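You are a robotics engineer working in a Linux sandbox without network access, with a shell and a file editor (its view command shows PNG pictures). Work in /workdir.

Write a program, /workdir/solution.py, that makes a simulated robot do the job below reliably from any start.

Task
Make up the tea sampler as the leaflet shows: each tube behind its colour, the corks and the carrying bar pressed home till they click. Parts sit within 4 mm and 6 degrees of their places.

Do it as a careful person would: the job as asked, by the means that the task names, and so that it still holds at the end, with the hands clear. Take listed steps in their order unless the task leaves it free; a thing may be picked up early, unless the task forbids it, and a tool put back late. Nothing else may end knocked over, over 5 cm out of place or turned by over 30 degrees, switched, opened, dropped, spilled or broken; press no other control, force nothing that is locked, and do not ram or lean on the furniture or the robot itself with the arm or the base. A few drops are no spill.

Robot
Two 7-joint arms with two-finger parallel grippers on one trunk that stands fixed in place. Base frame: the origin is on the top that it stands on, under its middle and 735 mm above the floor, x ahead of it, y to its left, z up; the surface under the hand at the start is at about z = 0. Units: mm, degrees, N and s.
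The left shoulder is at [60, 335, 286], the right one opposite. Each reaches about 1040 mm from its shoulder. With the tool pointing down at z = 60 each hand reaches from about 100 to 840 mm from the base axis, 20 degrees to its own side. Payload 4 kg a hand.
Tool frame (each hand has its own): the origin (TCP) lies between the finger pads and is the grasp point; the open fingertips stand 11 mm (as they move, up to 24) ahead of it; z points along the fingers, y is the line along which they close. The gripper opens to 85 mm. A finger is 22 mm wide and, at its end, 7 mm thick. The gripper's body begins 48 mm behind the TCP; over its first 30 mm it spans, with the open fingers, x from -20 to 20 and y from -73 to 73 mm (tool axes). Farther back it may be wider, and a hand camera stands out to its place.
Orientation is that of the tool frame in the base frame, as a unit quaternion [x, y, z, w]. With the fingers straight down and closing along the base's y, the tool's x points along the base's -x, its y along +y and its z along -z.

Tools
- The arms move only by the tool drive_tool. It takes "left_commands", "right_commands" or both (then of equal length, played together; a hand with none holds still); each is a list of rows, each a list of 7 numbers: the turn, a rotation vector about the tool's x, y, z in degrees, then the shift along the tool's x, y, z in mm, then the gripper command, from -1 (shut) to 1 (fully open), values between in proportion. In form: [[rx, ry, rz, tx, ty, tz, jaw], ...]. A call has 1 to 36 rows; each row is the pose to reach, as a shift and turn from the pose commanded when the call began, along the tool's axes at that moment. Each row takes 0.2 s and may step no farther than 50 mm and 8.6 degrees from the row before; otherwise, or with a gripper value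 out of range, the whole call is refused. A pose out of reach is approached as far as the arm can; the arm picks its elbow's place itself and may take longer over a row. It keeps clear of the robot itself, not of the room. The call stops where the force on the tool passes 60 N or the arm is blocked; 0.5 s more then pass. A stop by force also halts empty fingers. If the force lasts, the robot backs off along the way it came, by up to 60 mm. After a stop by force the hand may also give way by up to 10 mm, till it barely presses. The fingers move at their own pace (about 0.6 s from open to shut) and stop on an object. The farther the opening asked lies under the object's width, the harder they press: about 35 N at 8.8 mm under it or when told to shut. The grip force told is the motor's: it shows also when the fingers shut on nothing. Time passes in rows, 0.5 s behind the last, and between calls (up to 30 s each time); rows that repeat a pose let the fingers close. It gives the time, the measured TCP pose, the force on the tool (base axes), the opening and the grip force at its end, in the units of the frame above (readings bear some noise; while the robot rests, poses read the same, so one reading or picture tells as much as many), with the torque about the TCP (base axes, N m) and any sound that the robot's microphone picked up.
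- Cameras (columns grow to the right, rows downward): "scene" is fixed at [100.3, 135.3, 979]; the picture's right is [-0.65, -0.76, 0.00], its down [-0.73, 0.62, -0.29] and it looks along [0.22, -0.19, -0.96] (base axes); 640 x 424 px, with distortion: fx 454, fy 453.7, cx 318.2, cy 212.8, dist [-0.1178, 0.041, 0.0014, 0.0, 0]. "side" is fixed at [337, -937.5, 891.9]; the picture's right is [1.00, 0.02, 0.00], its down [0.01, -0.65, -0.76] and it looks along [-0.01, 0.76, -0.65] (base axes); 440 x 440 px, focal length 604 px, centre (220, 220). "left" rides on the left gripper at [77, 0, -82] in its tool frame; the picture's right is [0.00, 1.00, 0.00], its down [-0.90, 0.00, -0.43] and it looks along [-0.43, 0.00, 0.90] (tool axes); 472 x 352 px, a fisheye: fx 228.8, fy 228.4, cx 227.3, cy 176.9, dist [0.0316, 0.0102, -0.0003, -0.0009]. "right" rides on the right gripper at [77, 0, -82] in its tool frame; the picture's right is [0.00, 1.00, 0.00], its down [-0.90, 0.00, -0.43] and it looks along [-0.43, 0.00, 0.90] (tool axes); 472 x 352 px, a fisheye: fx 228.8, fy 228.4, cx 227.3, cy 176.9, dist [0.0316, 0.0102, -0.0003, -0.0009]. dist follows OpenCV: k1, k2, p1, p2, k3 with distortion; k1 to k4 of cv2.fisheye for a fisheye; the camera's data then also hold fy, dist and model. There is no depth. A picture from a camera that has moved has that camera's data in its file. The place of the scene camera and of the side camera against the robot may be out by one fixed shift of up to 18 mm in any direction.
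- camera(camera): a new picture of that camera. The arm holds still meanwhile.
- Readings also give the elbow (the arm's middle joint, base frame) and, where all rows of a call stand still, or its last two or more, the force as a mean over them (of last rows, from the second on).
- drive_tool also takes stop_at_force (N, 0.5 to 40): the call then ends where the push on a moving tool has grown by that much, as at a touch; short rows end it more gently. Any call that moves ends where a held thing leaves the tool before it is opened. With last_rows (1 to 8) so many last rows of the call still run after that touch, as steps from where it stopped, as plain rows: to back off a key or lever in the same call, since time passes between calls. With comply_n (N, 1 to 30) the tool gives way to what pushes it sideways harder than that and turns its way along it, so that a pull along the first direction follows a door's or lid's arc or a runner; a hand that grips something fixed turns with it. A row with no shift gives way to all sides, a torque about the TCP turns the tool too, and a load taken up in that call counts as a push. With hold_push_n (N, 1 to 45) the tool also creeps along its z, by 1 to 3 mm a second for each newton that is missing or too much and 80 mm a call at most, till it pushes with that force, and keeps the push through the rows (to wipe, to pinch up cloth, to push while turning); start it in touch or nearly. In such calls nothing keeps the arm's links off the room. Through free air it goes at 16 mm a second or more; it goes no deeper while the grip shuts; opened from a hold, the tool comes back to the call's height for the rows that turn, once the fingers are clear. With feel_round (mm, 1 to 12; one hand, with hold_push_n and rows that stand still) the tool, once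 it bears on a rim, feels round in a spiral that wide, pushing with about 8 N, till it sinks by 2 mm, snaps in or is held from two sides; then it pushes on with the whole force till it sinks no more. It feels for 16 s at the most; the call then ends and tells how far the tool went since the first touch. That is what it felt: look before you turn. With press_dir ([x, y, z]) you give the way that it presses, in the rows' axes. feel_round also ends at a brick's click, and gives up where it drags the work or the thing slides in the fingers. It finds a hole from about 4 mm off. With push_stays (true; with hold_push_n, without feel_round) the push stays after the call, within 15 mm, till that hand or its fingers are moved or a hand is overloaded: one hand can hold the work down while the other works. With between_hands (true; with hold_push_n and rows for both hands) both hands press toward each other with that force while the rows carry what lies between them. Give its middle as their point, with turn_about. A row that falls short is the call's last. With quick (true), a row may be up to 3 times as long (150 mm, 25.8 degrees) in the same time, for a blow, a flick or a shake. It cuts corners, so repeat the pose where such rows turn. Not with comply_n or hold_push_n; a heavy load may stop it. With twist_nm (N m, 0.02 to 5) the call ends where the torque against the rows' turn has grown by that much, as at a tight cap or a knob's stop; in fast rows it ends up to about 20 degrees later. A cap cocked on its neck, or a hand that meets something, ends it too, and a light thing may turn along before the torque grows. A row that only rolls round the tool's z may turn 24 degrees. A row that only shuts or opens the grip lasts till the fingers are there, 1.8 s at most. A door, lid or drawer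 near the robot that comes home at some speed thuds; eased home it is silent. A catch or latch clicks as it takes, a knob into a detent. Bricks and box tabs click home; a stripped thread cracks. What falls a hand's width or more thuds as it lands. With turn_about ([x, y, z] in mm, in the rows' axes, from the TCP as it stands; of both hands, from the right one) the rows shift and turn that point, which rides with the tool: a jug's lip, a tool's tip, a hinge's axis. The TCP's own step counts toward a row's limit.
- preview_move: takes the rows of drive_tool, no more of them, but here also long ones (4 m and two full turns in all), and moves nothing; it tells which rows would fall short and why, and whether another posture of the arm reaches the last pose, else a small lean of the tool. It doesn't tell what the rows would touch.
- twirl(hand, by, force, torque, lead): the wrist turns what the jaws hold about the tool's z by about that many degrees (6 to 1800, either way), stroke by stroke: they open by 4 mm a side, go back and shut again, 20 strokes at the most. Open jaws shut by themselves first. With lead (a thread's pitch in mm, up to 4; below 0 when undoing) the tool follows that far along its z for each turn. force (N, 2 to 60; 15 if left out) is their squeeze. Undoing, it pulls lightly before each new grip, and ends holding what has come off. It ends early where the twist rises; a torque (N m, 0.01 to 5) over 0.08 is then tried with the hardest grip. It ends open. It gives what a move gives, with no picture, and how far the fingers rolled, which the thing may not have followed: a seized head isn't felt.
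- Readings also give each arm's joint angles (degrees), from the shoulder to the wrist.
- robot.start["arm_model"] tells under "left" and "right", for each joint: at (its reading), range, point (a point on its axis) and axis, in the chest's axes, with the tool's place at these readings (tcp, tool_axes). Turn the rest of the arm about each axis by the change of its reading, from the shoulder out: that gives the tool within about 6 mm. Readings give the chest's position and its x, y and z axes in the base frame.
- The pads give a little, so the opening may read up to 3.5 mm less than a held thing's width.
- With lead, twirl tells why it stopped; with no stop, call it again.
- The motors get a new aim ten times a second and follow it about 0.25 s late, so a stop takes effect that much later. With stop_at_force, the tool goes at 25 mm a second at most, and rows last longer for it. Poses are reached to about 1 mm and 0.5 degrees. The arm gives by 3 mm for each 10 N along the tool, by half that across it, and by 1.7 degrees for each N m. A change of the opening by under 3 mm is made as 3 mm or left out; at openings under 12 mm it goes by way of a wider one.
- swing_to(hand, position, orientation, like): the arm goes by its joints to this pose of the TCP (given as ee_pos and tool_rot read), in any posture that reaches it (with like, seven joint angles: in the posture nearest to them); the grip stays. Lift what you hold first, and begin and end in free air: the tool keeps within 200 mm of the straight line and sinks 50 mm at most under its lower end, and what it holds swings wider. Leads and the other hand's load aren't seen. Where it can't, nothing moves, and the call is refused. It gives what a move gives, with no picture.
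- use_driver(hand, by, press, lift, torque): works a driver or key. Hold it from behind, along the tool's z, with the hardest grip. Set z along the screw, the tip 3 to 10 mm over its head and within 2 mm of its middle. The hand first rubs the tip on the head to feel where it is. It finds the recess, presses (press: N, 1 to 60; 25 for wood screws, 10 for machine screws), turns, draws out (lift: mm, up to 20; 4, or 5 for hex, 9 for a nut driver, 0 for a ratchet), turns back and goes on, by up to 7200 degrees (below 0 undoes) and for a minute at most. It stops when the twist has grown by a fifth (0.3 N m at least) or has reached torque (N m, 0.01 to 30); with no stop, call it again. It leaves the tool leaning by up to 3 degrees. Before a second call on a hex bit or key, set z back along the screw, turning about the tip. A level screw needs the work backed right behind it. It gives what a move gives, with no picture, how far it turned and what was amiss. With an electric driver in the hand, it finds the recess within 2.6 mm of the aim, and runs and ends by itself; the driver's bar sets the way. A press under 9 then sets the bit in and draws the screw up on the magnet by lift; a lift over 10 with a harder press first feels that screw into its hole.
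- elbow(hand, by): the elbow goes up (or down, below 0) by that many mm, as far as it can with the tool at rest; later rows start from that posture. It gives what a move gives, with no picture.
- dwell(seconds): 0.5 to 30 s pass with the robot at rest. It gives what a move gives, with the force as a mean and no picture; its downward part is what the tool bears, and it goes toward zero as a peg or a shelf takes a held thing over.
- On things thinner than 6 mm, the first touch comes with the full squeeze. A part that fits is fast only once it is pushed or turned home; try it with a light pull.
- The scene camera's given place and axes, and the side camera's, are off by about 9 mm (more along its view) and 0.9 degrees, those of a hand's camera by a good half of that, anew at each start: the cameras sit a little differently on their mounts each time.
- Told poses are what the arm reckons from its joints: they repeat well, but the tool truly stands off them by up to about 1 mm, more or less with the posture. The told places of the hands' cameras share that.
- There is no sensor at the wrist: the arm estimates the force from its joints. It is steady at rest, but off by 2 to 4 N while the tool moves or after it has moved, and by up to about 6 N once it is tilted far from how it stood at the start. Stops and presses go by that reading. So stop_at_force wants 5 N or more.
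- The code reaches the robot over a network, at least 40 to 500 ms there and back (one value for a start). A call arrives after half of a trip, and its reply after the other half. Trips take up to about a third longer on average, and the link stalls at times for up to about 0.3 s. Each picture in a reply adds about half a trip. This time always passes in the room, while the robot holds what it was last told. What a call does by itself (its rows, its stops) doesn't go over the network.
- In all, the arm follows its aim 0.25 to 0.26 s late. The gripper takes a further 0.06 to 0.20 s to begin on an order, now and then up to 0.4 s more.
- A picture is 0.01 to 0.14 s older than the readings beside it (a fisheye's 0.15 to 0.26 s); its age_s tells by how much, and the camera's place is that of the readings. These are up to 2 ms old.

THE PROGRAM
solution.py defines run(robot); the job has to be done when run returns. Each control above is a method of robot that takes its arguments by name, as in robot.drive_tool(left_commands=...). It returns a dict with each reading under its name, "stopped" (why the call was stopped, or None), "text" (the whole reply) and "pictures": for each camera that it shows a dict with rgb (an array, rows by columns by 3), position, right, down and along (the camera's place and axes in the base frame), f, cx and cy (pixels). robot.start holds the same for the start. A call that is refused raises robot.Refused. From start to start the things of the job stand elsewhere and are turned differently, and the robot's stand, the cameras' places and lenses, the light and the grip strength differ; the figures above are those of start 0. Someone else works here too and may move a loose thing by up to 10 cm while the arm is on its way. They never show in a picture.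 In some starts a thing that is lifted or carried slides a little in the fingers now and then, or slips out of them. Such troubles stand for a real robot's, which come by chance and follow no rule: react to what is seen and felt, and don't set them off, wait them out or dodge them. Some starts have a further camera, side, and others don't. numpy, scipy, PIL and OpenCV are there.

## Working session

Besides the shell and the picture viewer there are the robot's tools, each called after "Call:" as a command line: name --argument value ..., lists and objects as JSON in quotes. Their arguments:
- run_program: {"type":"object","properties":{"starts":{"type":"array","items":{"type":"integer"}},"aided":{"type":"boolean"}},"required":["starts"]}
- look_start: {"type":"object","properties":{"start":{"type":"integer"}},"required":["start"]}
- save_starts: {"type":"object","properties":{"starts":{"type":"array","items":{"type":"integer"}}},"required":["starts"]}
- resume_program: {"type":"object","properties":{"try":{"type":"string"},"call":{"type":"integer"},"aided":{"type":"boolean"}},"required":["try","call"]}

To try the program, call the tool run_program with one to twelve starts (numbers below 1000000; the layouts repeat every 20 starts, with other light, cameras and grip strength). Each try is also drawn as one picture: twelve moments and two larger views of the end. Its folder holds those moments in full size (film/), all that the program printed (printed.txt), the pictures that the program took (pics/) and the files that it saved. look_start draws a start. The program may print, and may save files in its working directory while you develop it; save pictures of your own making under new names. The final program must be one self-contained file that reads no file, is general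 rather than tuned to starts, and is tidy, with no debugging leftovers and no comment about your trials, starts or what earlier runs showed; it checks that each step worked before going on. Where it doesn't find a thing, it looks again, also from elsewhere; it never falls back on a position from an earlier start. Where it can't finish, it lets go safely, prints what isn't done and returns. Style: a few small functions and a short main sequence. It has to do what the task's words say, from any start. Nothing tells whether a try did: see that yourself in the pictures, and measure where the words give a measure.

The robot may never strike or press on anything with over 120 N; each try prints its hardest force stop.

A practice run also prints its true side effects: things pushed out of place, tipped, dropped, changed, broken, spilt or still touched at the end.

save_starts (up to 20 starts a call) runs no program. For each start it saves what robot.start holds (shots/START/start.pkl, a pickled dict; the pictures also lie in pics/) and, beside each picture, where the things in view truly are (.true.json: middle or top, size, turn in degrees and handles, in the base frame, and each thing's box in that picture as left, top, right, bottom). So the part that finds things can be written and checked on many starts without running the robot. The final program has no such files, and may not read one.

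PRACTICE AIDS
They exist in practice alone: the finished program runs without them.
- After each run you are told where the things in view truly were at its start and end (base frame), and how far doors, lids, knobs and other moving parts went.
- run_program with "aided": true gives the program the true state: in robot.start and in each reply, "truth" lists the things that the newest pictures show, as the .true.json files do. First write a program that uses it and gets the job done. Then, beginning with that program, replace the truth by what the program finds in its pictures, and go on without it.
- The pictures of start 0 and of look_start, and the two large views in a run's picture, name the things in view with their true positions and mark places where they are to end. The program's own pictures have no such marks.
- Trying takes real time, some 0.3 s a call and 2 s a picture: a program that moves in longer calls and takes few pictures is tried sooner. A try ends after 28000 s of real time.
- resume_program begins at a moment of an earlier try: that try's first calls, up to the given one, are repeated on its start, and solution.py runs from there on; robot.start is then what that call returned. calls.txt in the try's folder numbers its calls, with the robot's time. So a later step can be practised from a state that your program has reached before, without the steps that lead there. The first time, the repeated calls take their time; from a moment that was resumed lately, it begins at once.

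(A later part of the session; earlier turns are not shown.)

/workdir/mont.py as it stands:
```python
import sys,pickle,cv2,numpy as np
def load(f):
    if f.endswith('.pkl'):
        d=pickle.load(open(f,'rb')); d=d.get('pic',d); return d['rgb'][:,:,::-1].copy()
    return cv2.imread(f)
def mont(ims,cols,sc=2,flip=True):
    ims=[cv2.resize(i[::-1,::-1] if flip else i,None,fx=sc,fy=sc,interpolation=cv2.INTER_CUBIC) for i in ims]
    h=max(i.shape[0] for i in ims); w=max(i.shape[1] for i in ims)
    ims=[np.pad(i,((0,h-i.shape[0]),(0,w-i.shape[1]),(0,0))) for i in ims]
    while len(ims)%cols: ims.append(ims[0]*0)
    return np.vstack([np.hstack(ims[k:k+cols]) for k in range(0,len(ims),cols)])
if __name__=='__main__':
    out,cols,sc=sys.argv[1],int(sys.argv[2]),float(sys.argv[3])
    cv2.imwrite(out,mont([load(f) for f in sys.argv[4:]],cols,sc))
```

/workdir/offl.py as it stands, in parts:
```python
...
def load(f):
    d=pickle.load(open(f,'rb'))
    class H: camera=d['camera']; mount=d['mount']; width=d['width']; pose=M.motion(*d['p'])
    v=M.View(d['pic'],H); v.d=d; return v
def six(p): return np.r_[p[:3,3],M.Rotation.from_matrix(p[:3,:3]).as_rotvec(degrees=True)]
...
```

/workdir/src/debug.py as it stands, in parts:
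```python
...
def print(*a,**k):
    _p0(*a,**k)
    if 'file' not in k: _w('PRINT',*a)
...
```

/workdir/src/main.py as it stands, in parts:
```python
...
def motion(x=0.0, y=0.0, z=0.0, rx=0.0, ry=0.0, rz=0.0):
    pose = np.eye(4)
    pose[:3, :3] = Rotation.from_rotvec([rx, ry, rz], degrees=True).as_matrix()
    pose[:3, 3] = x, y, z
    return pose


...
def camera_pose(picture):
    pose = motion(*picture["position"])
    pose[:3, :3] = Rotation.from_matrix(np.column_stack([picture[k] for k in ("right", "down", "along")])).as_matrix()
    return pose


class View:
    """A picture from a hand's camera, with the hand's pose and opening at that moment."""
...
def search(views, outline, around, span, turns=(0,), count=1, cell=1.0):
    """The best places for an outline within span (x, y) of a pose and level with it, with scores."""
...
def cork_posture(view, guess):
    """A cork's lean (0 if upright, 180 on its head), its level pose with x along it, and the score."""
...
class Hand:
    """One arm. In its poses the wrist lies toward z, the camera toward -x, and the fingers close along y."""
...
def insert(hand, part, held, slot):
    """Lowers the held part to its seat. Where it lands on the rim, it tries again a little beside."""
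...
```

```bash
cd /workdir && sed -n 460,880p solution.py
```

```text
        rack = sight_rack(View(hand.robot.start["pictures"][hand.side], hand), ahead, (250, 350))
        if rack is not None:
            return rack
    for x, y in ((330, 130), (250, 200), (420, 200)):
        for hand in (left, right):
            hand.travel(motion(x, y * np.sign(hand.turn), 360), clear=300)
        for hand in (left, right):
            rack = sight_rack(hand.look(), ahead, (250, 350))
            if rack is not None:
                return rack
    raise Setback("the rack can't be seen")


def calibrate(hand):
    """Fits the camera's mount and the rack's pose to views of the labels from several sides."""
    views, racks, s = [], [], np.sign(hand.turn)
    for x, y, z, turn in ((-20, 40, 280, 0), (-30, 110, 200, 0), (-30, -70, 200, 0), (-30, 0, 200, -45),
                          (-30, 0, 200, 45), (-110, 0, 200, 90), (0, 0, 200, 90)):
        hand.travel(level(hand.rack, z, x, s * y, s * turn), opening=85)
        view = hand.look()
        rack, score = locate([view], labels_outline, hand.rack, (30, 30), [9, 9, 9, 1, 1, 3],
                             turns=(-2, 0, 2), lifts=(-12, -4, 4, 12), cell=1.5)
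        if score < 0.76:
            return False
        views.append(view)
        racks.append(rack)

    def misfit(x):
        hand.mount[:] = x[6:]
        return edge_errors(views, traces, hand.rack @ motion(*x[:6]))

    x = np.r_[np.zeros(6), hand.mount]
    for tolerance in (20, 1, 0.4):
        traces = [view.trace(labels_outline, rack, 2) for view, rack in zip(views, racks)]
        x = solve(misfit, x, [50, 50, 0, 0, 0, 10, 10, 10, 10, 1, 1, 1], tolerance)
        racks = [hand.rack @ motion(*x[:6])] * len(views)
    fits = np.mean(abs(misfit(x)) < 1) > 0.8
    hand.rack = racks[0]
    hand.label_tints = np.array([np.median([tints(view, carry(hand.rack, box(LABEL_X, y, 0, 7, 24, 2, 2)[:, :3]))
                                            for view in views], axis=(0, 1)) for y in SLOTS])
    return fits


def refind_rack(hand, clear=CLEAR_Z):
    for x, y in ((-130, 0), (20, 60), (-60, -60)):
        goal = hand.aim.copy()
        goal[:3, 3] = level(hand.rack, 320, x, y)[:3, 3]
        hand.travel(goal, clear=clear)
        rack = sight_rack(hand.look(), hand.rack, (150, 150))
        if rack is not None:
            hand.rack = rack
            return
    raise Setback("the rack can't be seen")


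def look_at_rack(hand, spot, clear=CLEAR_Z):
    """Takes a picture from a pose in the rack's frame, and brings the rack's pose up to date with it."""
    for _ in range(2):
        for aside in (0, 45):
            hand.travel(level(hand.rack, 0) @ spot @ motion(aside, 0, aside), clear=clear)
            view = hand.look()
            rack, share = refine([view], labels_outline, hand.rack, [3, 3, 0, 0, 0, 0.3])
            if share > 0.6:
                hand.rack = rack
                return view
        refind_rack(hand, clear)
    raise Setback("the rack's labels don't show")


def prepare(hand, rack):
    hand.rack = rack
    for _ in range(3):
        if calibrate(hand):
            return
        refind_rack(hand)
    raise Setback(f"the {hand.side} camera can't be calibrated")


def gap_to(rack, block, points):
    """How near points come to a block of the rack, seen from above."""
    beyond = abs(carry(np.linalg.inv(rack), points)[..., :2] - [block[0], 0]) - block[1:]
    return np.linalg.norm(np.maximum(beyond, 0), axis=-1).min()


def find(hand, part, attempt):
    """All loose parts of a kind, the clearest first. Further attempts look from elsewhere, and more widely."""
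    x, y, z = ((70, 0, 240), (40, -50, 260), (100, 50, 280))[attempt % 3]
    places = []
    for middle in part.areas[:attempt + 1]:
        area, views = level(hand.rack, part.rest_z, *middle), []
        for turn in (hand.turn / 2, hand.turn):
            hand.travel(level(area, z, x, y, turn), opening=85)
            views.append(hand.look())
        if part.long:
            places += search(views, part.outline, area, (130, 140), np.arange(-84, 85, 1.5), 4, cell=1.5)
        else:
            places += search(views, part.outline, area, (160, 170), count=12)
    places.sort(key=lambda place: -place[1])
    blocks = (BASE, BAR_REST) if part is CORK else (BASE,)
    return [pose for pose, score in places
            if score > min(part.match, 0.38) and all(gap_to(hand.rack, block, pose[:3, 3]) > 5 for block in blocks)]


# ---------------------------------------------------------------- handling the parts

def grasp_of(part, pose, grip):
    grasp = pose @ motion(z=part.grip) @ grip
    return grasp @ motion(z=max(0, BOARD_Z + FINGER_REACH - grasp[2, 3]))


def viewpoint(hand, part, pose, grip):
    """A pose just short of a grasp, from which the hand looks at the part."""
    back = -0.25 * carry(grip, hand.wrist)
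    return motion(z=40) @ grasp_of(part, pose @ motion(*back[:2]), grip)


def room_at_cork(hand, part, pose, grip, others):
    """How far the fingers, the gripper and the camera stay from other corks and from the rack."""
    grasp = grasp_of(part, pose, grip)
    fingers = carry(grasp, [(x, side * (part.opening / 2 + 5), -15) for x in (-8, 0, 8) for side in (-1, 1)])
    bulk = [carry(at, [(-77, 0, 82), (0, -35, 60), (0, 35, 60), (0, -20, 10), (0, 20, 10), (20, 0, 95)])
            for at in (grasp, viewpoint(hand, part, pose, grip))]
    gaps = [np.linalg.norm(fingers[:, :2] - other[:2, 3], axis=1).min() - 20 for other in others]
    return min(*gaps, 6, gap_to(hand.rack, BASE, fingers) - 6, gap_to(hand.rack, ROW, bulk) - 40)


def choose_grip(hand, part, pose, others, attempt):
    """The hand's turn and tilt on a part, as upright as reach and neighbours allow. None if there is no room."""
    if part.long:
        return motion(rz=hand.turn)
    turns, tilts = ((90, 75, 60), range(-20, 21, 5)) if part is TUBE else (range(-180, 180, 15), range(0, 26, 5))
    grips = {}
    for turn, tilt in product(turns, tilts):
        grip = motion(rz=turn) @ motion(ry=tilt)
        askew = abs(hand.twist(pose @ grip) - (0, -75, 45)[attempt % 3]) + 3 * abs(turn) * (part is LYING_CORK)
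        cramp = max(0, LEAST_REACH - hand.reach(grasp_of(part, pose, grip)))
        room = 0 if part is TUBE else room_at_cork(hand, part, pose, grip, others)
        if room > -3 and abs(hand.roll(pose @ grip)) < 150:
            grips.setdefault(abs(tilt) + askew / 6 + 5 * cramp - 4 * room, grip)
    return grips[min(grips)] if grips else None


def inspect(hand, part, pose, grip):
    """Looks at a part from just above it. Gives its exact pose, or None if it isn't there, and the pictures."""
    if part.long:
        views = []
        for y, z in ((0, CLEAR_Z), (25, pose[2, 3] + 55)):
            hand.travel(level(pose, z, 0, y) @ grip, part.opening)
            views.append(hand.look())
        span, lift, roll = ((10, 10), 16, 45) if part is PLATE else ((10, 90), 4, 0)
        pose, score = locate(views, part.outline, pose, span, [5, 5, 3, 1, roll / 5, 2], turns=range(-2, 3),
                             lifts=range(-16, lift + 1, 4), rolls=range(-roll, roll + 1, 15))
        if part is BAR and pose[2, 3] > BAR.rest_z + 6:     # it lies on its edge, so it looks wider and nearer
            pose, _ = refine(views, part.outline, level(pose, BAR.rest_z - 4), [5, 5, 0, 0, 0, 2])
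        pose = pose if leans(pose) else level(pose, pose[2, 3])
    else:
        hand.travel(viewpoint(hand, part, pose, grip), part.opening)
        views = [hand.look()]
        pose, score = locate(views, part.outline, pose, (4, 4), [5, 5, 0, 0, 0, 0])
    return pose if score > part.match else None, views


def pick(hand, part, pose, grip):
    """Grips and lifts a part. Gives its pose in the hand, with the fingers closing along its x."""
    grasp = grasp_of(part, pose, grip)
    hand.creep(grasp @ motion(z=26), part.opening)
    hand.move(grasp, step=5, stop_at_force=8)
    if hand.pose[2, 3] > grasp[2, 3] + 4:
        raise Setback("the fingers didn't get down to it")
    hand.move(opening=0)
    if not -4.5 < hand.width - part.width < 3:
        hand.move(opening=part.opening)
        raise Setback("the fingers missed it")
    held = between(hand.pose, pose @ motion(rz=heading(grip) - hand.turn if part is CORK else 0))
    held[1, 3] = between(grasp, pose)[1, 3]
    hand.held_width, hand.taken_at = hand.width, grasp
    hand.move(motion(z=30) @ hand.aim, step=15)
    return held


def carrying_height(part):
    return max(CLEAR_Z, POST_TOP_Z + 18 + part.depth + part.grip)


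def see_held(view, part, held):
    """The part's pose in the hand, as it may have slid. Of the bar too little shows to tell."""
    if part is BAR:
        return held
    span, slack = ((2, 6), [1, 3, 3, 2, 0, 1]) if part is PLATE else ((0, 0), [1, 0, 3, 0, 0, 0])
    pose, _ = locate([view], part.outline, view.hand @ held, span, slack, lifts=range(2, -11, -2))
    return between(view.hand, pose)


def line_up(hand, part, held, slot):
    """Sees the part and the rack in one picture. Gives the part's pose in the hand."""
    z = max(CLEAR_Z - part.grip, part.entry_z + 20 + part.depth)
    spot = motion(-130 - held[1, 3] if part.long else 0, slot, z) @ np.linalg.inv(held)
    return see_held(look_at_rack(hand, spot, carrying_height(part)), part, held)


def enter(hand, part, held, place):
    """Sets the held part's foot gently into the hole at a place. Tells whether it went in."""
    mouth = level(place, part.entry_z + part.depth) @ np.linalg.inv(held)
    hand.rise(mouth[2, 3] + 10)
    hand.move(motion(z=hand.aim[2, 3] - mouth[2, 3]) @ mouth)
    hand.move(motion(z=9) @ mouth, step=5, stop_at_force=8)
    if not hand.adrift:
        hand.move(motion(z=-5) @ mouth, step=0.8, stop_at_force=5)
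    if hand.adrift and part is PLATE:
        held = see_held(hand.look(), part, held)
    return (hand.pose @ held)[2, 3] < part.entry_z + part.depth - 3


def insert(hand, part, held, slot):
    """Lowers the held part to its seat. Where it lands on the rim, it tries again a little beside."""
    for x, y in sorted(product((0, -1.5, 1.5), (0, -1.5, 1.5, -3, 3)), key=np.linalg.norm)[:11]:
        held = line_up(hand, part, held, slot)
        if enter(hand, part, held, level(hand.rack, 0, x, slot + y)):
            hand.move(motion(z=part.seat_z - 8 - (hand.aim @ held)[2, 3]) @ hand.aim, step=4, stop_at_force=8)
            if (hand.pose @ held)[2, 3] > part.seat_z + 3:
                held = see_held(hand.look(), part, held)
            if (hand.pose @ held)[2, 3] < part.seat_z + 4:
                return
    raise Setback("it doesn't go in")


def press(hand):
    """Pushes harder and harder till it clicks."""
    for force in (12, 18, 24, 30, 38):
        if not hand.clicked:
            hand.push(force)
    return hand.clicked


def is_in_place(hand, part, slot):
    """Whether the part shows in its place, from above or else from a second side."""
    for x, y in ((0, 0), (-15, -20 * np.sign(hand.turn))):
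        view = look_at_rack(hand, motion(x, slot + y, CLEAR_Z + 30 * part.long, rz=hand.turn))
        place = level(hand.rack, part.seat_z, 0, slot)
        pose, score = locate([view], part.outline, place, (2, 2), [1, 1, 0, 0, 0, 0])
        if part is TUBE:
            if slot_by_colour(view, pose, hand.label_tints) == slot:
                return True
        elif score > 0.5:
            return True
    return False


def tamp(hand, part, slot):
    """Presses a part that lies in its place with the shut fingers. Tells whether it clicked."""
    top = level(hand.rack, part.seat_z + FINGER_REACH, 0, slot, hand.turn)
    hand.travel(motion(z=20) @ top, opening=0)
    hand.move(motion(z=-6) @ top, step=3, stop_at_force=8)
    return press(hand)


def put_back(hand, part):
    """Sets a part that is still held down where it was taken, or else on what lies under it."""
    for _ in range(3):
        with suppress(Setback):
            if hand.held_width:
                hand.travel(motion(z=30) @ hand.taken_at, clear=carrying_height(part))
                hand.move(motion(z=-3) @ hand.taken_at, step=4, stop_at_force=8)
                hand.let_go()
    if hand.held_width:
        hand.move(motion(z=BOARD_Z - hand.aim[2, 3]) @ hand.aim, step=8, stop_at_force=8)
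        hand.let_go()


def tip_over(hand, part, pose, grip):
    """Gives a fallen part a quarter turn: it is set down so far tilted that it drops onto its next side."""
    hand.travel(viewpoint(hand, part, pose, grip), part.opening)
    pick(hand, part, pose, grip)
    tilt = motion(rz=-150) @ motion(rx=-53) if part.long else motion(rz=-90) @ motion(ry=68)
    down = level(hand.rack, BOARD_Z + 14, *RIGHT) @ tilt @ motion(z=FINGER_REACH)
    hand.travel(level(down, CLEAR_Z))
    hand.travel(motion(z=16) @ down)
    hand.move(motion(z=-8) @ down, step=2, stop_at_force=6)
    hand.move(opening=hand.width + (6 if part.long else 12), rest=2)
    hand.move(hand.aim @ motion(z=30), step=6)
    hand.move(level(hand.aim, SWING_Z))
    raise Setback("it lay the wrong way up and has been given a quarter turn")


def tip_cork(hand, attempt, lean, pose, score):
    """Gives a fallen cork a quarter turn, if it shows clearly and the fingers have room at it."""
    part = CORK_BY_PLUG if lean == 180 else LYING_CORK
    grip = choose_grip(hand, part, pose, [], attempt)
    if score > 0.46 and grip is not None:
        tip_over(hand, part, pose, grip)


def is_astray(hand, pose):
    """Whether a cork lies at or beyond the board's edge, or too near the arm's foot for the usual grips."""
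    return gap_to(hand.rack, MIDFIELD, pose[:3, 3]) > 0 or hand.from_foot(pose) < 175


def bring_back(hand, pose):
    """Puts a stray cork back on the board. The nearer the arm's foot it is, the more the hand leans away."""
    x, y = hand.shoulder[:2] - pose[:2, 3]
    toward, distance = np.degrees(np.arctan2(y, x)), max(hand.from_foot(pose), FOOT_ROOM + 10)
    grip = motion(ry=min(0, distance - 290) / 5)
    hand.travel(motion(*hand.shoulder[:2], 130, rz=toward) @ motion(-distance) @ grip, LYING_CORK.opening)
    view = hand.look()
    for _ in range(2):
        ground = 0 if gap_to(hand.rack, BOARD, pose[:3, 3]) else BOARD_Z
        lean, pose, score = cork_posture(view, level(pose, ground + CORK.depth))
    if score > 0.46 and hand.from_foot(pose) > FOOT_ROOM:
        pose = motion(*pose[:3, 3], rz=toward)
        pick(hand, CORK_BY_PLUG if lean == 180 else LYING_CORK, pose, grip)
        hand.taken_at = level(hand.rack, CORK.rest_z, *RIGHT, hand.turn) @ between(pose, hand.taken_at)
        put_back(hand, CORK)
        raise Setback("it had strayed and has been brought back")


def draw_out(hand, pose, grip):
    """Draws a part that lies along the rack's foot out to the right, with the shut fingertips on its top."""
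    top = motion(*pose[:3, 3], rz=heading(hand.rack)) @ motion(2, ry=-10) @ motion(z=FINGER_REACH) @ grip
    hand.travel(motion(z=15) @ top, opening=0)
    hand.move(motion(z=-6) @ top, step=3, stop_at_force=6)
    hand.push(8)
    hand.move(motion(*-180 * hand.rack[:3, 1]) @ hand.aim, step=6, rest=3, hold_push_n=8)
    raise Setback("it lay too near the rack and has been drawn out")


def pick_bar(hand, pose, grip, views):
    """Picks the bar if its sockets face down. On its side it feels a millimetre narrower."""
    if gap_to(hand.rack, BASE, pose[:3, 3]) < 28:
        draw_out(hand, pose, grip)
    if search(views, sockets_outline, pose, (4, 4))[0][1] < 0.5:
        held = pick(hand, BAR, pose, grip)
        if hand.width > (BAR.width + BAR.depth) / 2:
            return held
        put_back(hand, BAR)
    tip_over(hand, BAR_BY_EDGE, pose, grip)


def fetch(hand, part, free, attempt):
    """Finds and lifts a part of a kind. Gives its pose in the hand and the free slot that it belongs in."""
    found, fallen, strays = find(hand, part, attempt), [], []
    for guess in found[:len(free) + 2]:
        if part is CORK and is_astray(hand, guess):
            strays.append(guess)
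            continue
        grip = choose_grip(hand, part, guess, [other for other in found[:len(free)] if other is not guess], attempt)
        if grip is None:
            continue
        pose, views = inspect(hand, part, guess, grip)
        posture = cork_posture(views[0], guess) if part is CORK else None
        if posture and posture[0]:
            fallen.append(posture)
        elif pose is not None:
            slot = slot_by_colour(views[0], pose, hand.label_tints) if part is TUBE else free[0]
            if part is PLATE and (leans(pose) or attempt > 1):
                part, grip = PLATE_BY_WALL, motion(WALL_X * (-1) ** attempt) @ grip
            if slot in free:
                return pick_bar(hand, pose, grip, views) if part is BAR else pick(hand, part, pose, grip), slot
    if strays:
        bring_back(hand, strays[0])
    if fallen:
        tip_cork(hand, attempt, *max(fallen, key=lambda posture: posture[2]))
    raise Setback("none is in sight")


def fit_one(hand, part, free, attempt):
    """One attempt at one part. Gives the slot that it is home in, or None."""
    slot, hand.clicked = None, False
    try:
        held, slot = fetch(hand, part, free, attempt)
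        insert(hand, part, held, slot)
        if part.clicks and not press(hand):
            raise Setback("it doesn't click")
        hand.let_go()
    except Setback as setback:
        print(f"{part.name}: {setback}")
        put_back(hand, part)
    if slot is None or not is_in_place(hand, part, slot):
        return None
    if part.clicks and not (hand.clicked or tamp(hand, part, slot)):
        print(f"Not sure: a {part.name} is in its place and was pressed, but didn't click.")
    return slot


def fit_all(hand, part, slots):
    free = list(slots)
    while free:
        attempts = (fit_one(hand, part, free, attempt) for attempt in range(14))
        slot = next((slot for slot in attempts if slot is not None), None)
        if slot is None:
            raise Setback(f"no success with the {part.name}")
        free.remove(slot)


def run(robot):
    left, right = Hand(robot, "left", 90), Hand(robot, "right", -90)
    to_do = [(right, PLATE, [0]), (left, TUBE, SLOTS), (right, CORK, SLOTS), (right, BAR, [0])]
    try:
        left.rise(360)
        right.rise(360)
        left.rack = right.rack = find_rack(left, right)
        left.park()
        while to_do:
            hand, part, slots = to_do[0]
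            if hand.label_tints is None:
                prepare(hand, right.rack)
            fit_all(hand, part, slots)
            to_do.pop(0)
            if not to_do or to_do[0][0] is not hand:
                hand.park()
        print("All parts are in their places.")
    except Setback as setback:
        print(f"Stopped ({setback}). Not done: {', '.join(part.name for _, part, _ in to_do)}.")
        for hand in (left, right):
            with suppress(Setback):
                hand.rise(300)
```

```bash
cd /workdir && P=runs/062_start232/pics && python3 mont.py /tmp/m232.png 2 1.6 $P/351_right.png $P/368_right.png $P/389_right.png $P/395_right.png && sed -n 340,400p runs/062_start232/calls.txt | cut -c1-200
```

```text
340 575.5 s drive_tool
341 575.7 s camera
342 577.9 s drive_tool
343 583.4 s drive_tool
344 583.6 s camera
345 585.6 s drive_tool
346 589.9 s drive_tool
347 594.3 s drive_tool
348 599.8 s drive_tool
349 599.9 s camera
350 602.0 s drive_tool
351 604.1 s drive_tool
352 605.7 s drive_tool
353 607.1 s drive_tool
354 608.8 s drive_tool
355 612.7 s drive_tool
356 616.5 s drive_tool
357 617.6 s drive_tool
358 617.9 s camera
359 619.0 s drive_tool
360 621.3 s drive_tool
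361 624.9 s drive_tool
362 626.1 s drive_tool
363 627.0 s swing_to
364 628.1 s drive_tool
365 629.1 s drive_tool
366 629.3 s camera
367 630.5 s drive_tool
368 632.7 s drive_tool
369 636.4 s drive_tool
370 637.6 s drive_tool
371 638.5 s swing_to
372 639.6 s drive_tool
373 640.6 s drive_tool
374 640.8 s camera
375 642.0 s drive_tool
376 644.2 s drive_tool
377 648.7 s drive_tool
378 650.3 s drive_tool
379 652.1 s drive_tool
380 654.0 s drive_tool
381 655.9 s drive_tool
382 657.3 s drive_tool
383 660.7 s swing_to
384 661.9 s drive_tool
385 662.1 s camera
386 664.3 s drive_tool
387 664.4 s camera
388 666.6 s drive_tool
389 666.8 s camera
390 669.4 s drive_tool
391 669.6 s camera
392 670.8 s drive_tool
393 676.1 s drive_tool
394 676.2 s camera
395 679.1 s drive_tool
396 681.2 s drive_tool
397 682.6 s drive_tool
398 684.1 s drive_tool
399 685.8 s drive_tool
400 687.0 s drive_tool
```

View /tmp/m232.png

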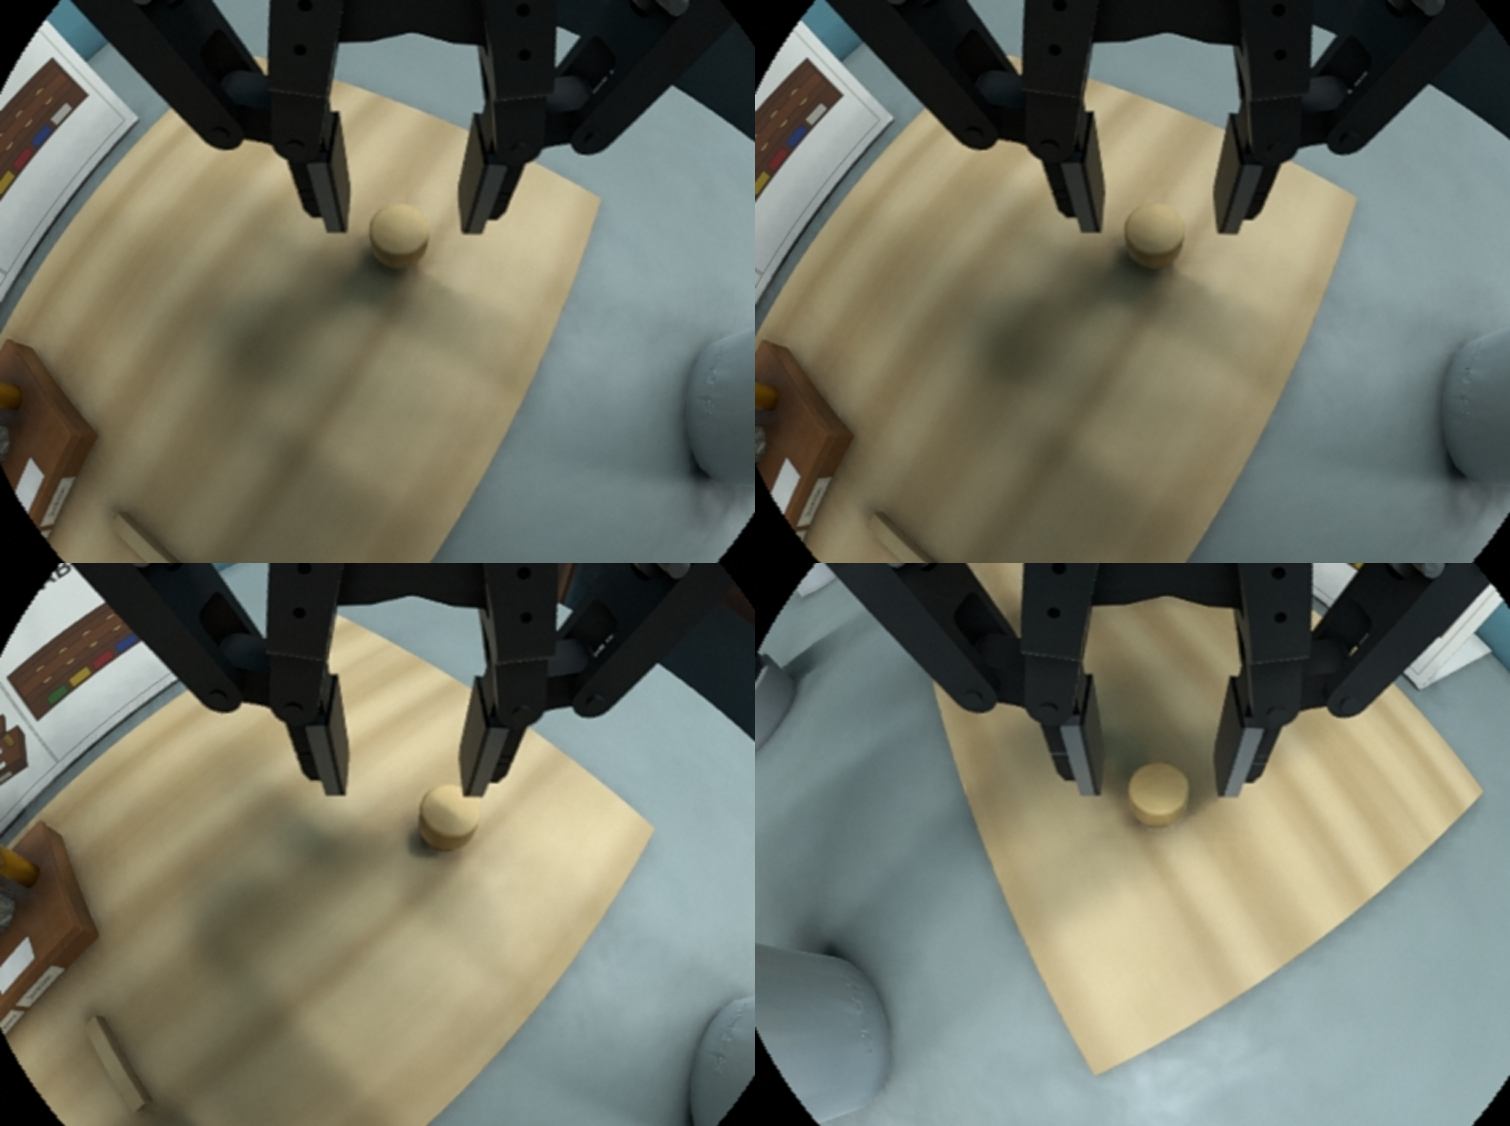

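```bash
cd /workdir && cat offl.py; cat runs/062_start232/pics/351_right.json; ls runs/062_start232; cat runs/062_start232/pics/395_right.json
```

```text
import pickle,glob,numpy as np,importlib.util,sys
spec=importlib.util.spec_from_file_location('m','/workdir/src/main.py'); M=importlib.util.module_from_spec(spec); spec.loader.exec_module(M)
np.set_printoptions(precision=2,suppress=True,linewidth=200)
def load(f):
    d=pickle.load(open(f,'rb'))
    class H: camera=d['camera']; mount=d['mount']; width=d['width']; pose=M.motion(*d['p'])
    v=M.View(d['pic'],H); v.d=d; return v
def six(p): return np.r_[p[:3,3],M.Rotation.from_matrix(p[:3,:3]).as_rotvec(degrees=True)]
def true(v,name): return [t for t in v.d['truth'] if name in t['name']]
def pairs(run,tag):
    fs=sorted(glob.glob(f'{run}/*_r_{tag}.pkl')); n=lambda f:int(f.split('/')[-1][:3])
    return [(a,b) for a,b in zip(fs,fs[1:]) if n(b)==n(a)+1]
{"position": [247.5, -242.8, 172.6], "right": [0.8658, 0.5005, -0.0021], "down": [0.4689, -0.8096, 0.3532], "along": [0.1751, -0.3067, -0.9356], "f": 228.8, "cx": 227.3, "cy": 176.9, "fy": 228.4, "dist": [0.0316, 0.0102, -0.0003, -0.0009], "model": "fisheye", "age_s": 0.19}calls.txt
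film
film.png
pics
printed.txt
solution.py
{"position": [247.4, -376.6, 172.7], "right": [-0.8647, 0.5024, 0.0011], "down": [0.4713, 0.8104, 0.3481], "along": [0.1739, 0.3014, -0.9375], "f": 228.8, "cx": 227.3, "cy": 176.9, "fy": 228.4, "dist": [0.0316, 0.0102, -0.0003, -0.0009], "model": "fisheye", "age_s": 0.214}
```

```bash
cd /workdir && cat > /tmp/c232.py <<'E'
import json,numpy as np,sys
sys.path.insert(0,'/workdir')
from offl import M,six
from PIL import Image
P='runs/062_start232/pics/'
def pic(n):
    d=json.load(open(P+n+'_right.json')); d['rgb']=np.array(Image.open(P+n+'_right.png').convert('RGB')); return d
cam=M.camera_pose(dict(position=[77,0,-82],right=[0,1,0],down=[-.90,0,-.43],along=[-.43,0,.90]))
cam=np.linalg.inv(M.Hand.TOOL)@cam
for n in ('351','368','389','395'):
    p=pic(n)
    class H: camera=cam; mount=np.zeros(6); width=40.; pose=M.camera_pose(p)@np.linalg.inv(cam)
    v=M.View(p,H)
    g=M.motion(288,-308,35)
    pl=M.search([v],M.cork_outline,g,(14,14),count=1)[0]
    lean,pose,sc=M.cork_posture(v,pl[0])
    print(n,six(pl[0])[:3],'ring score %.2f'%pl[1],'posture',lean,'%.2f'%sc)
E
python3 /tmp/c232.py
```

```text
351 [ 279. -297.   35.] ring score 0.46 posture 180 0.40
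368 [ 280. -296.   35.] ring score 0.53 posture 180 0.43
389 [ 280. -297.   35.] ring score 0.66 posture 180 0.48
395 [ 290. -314.   35.] ring score 0.93 posture 0 0.81
```

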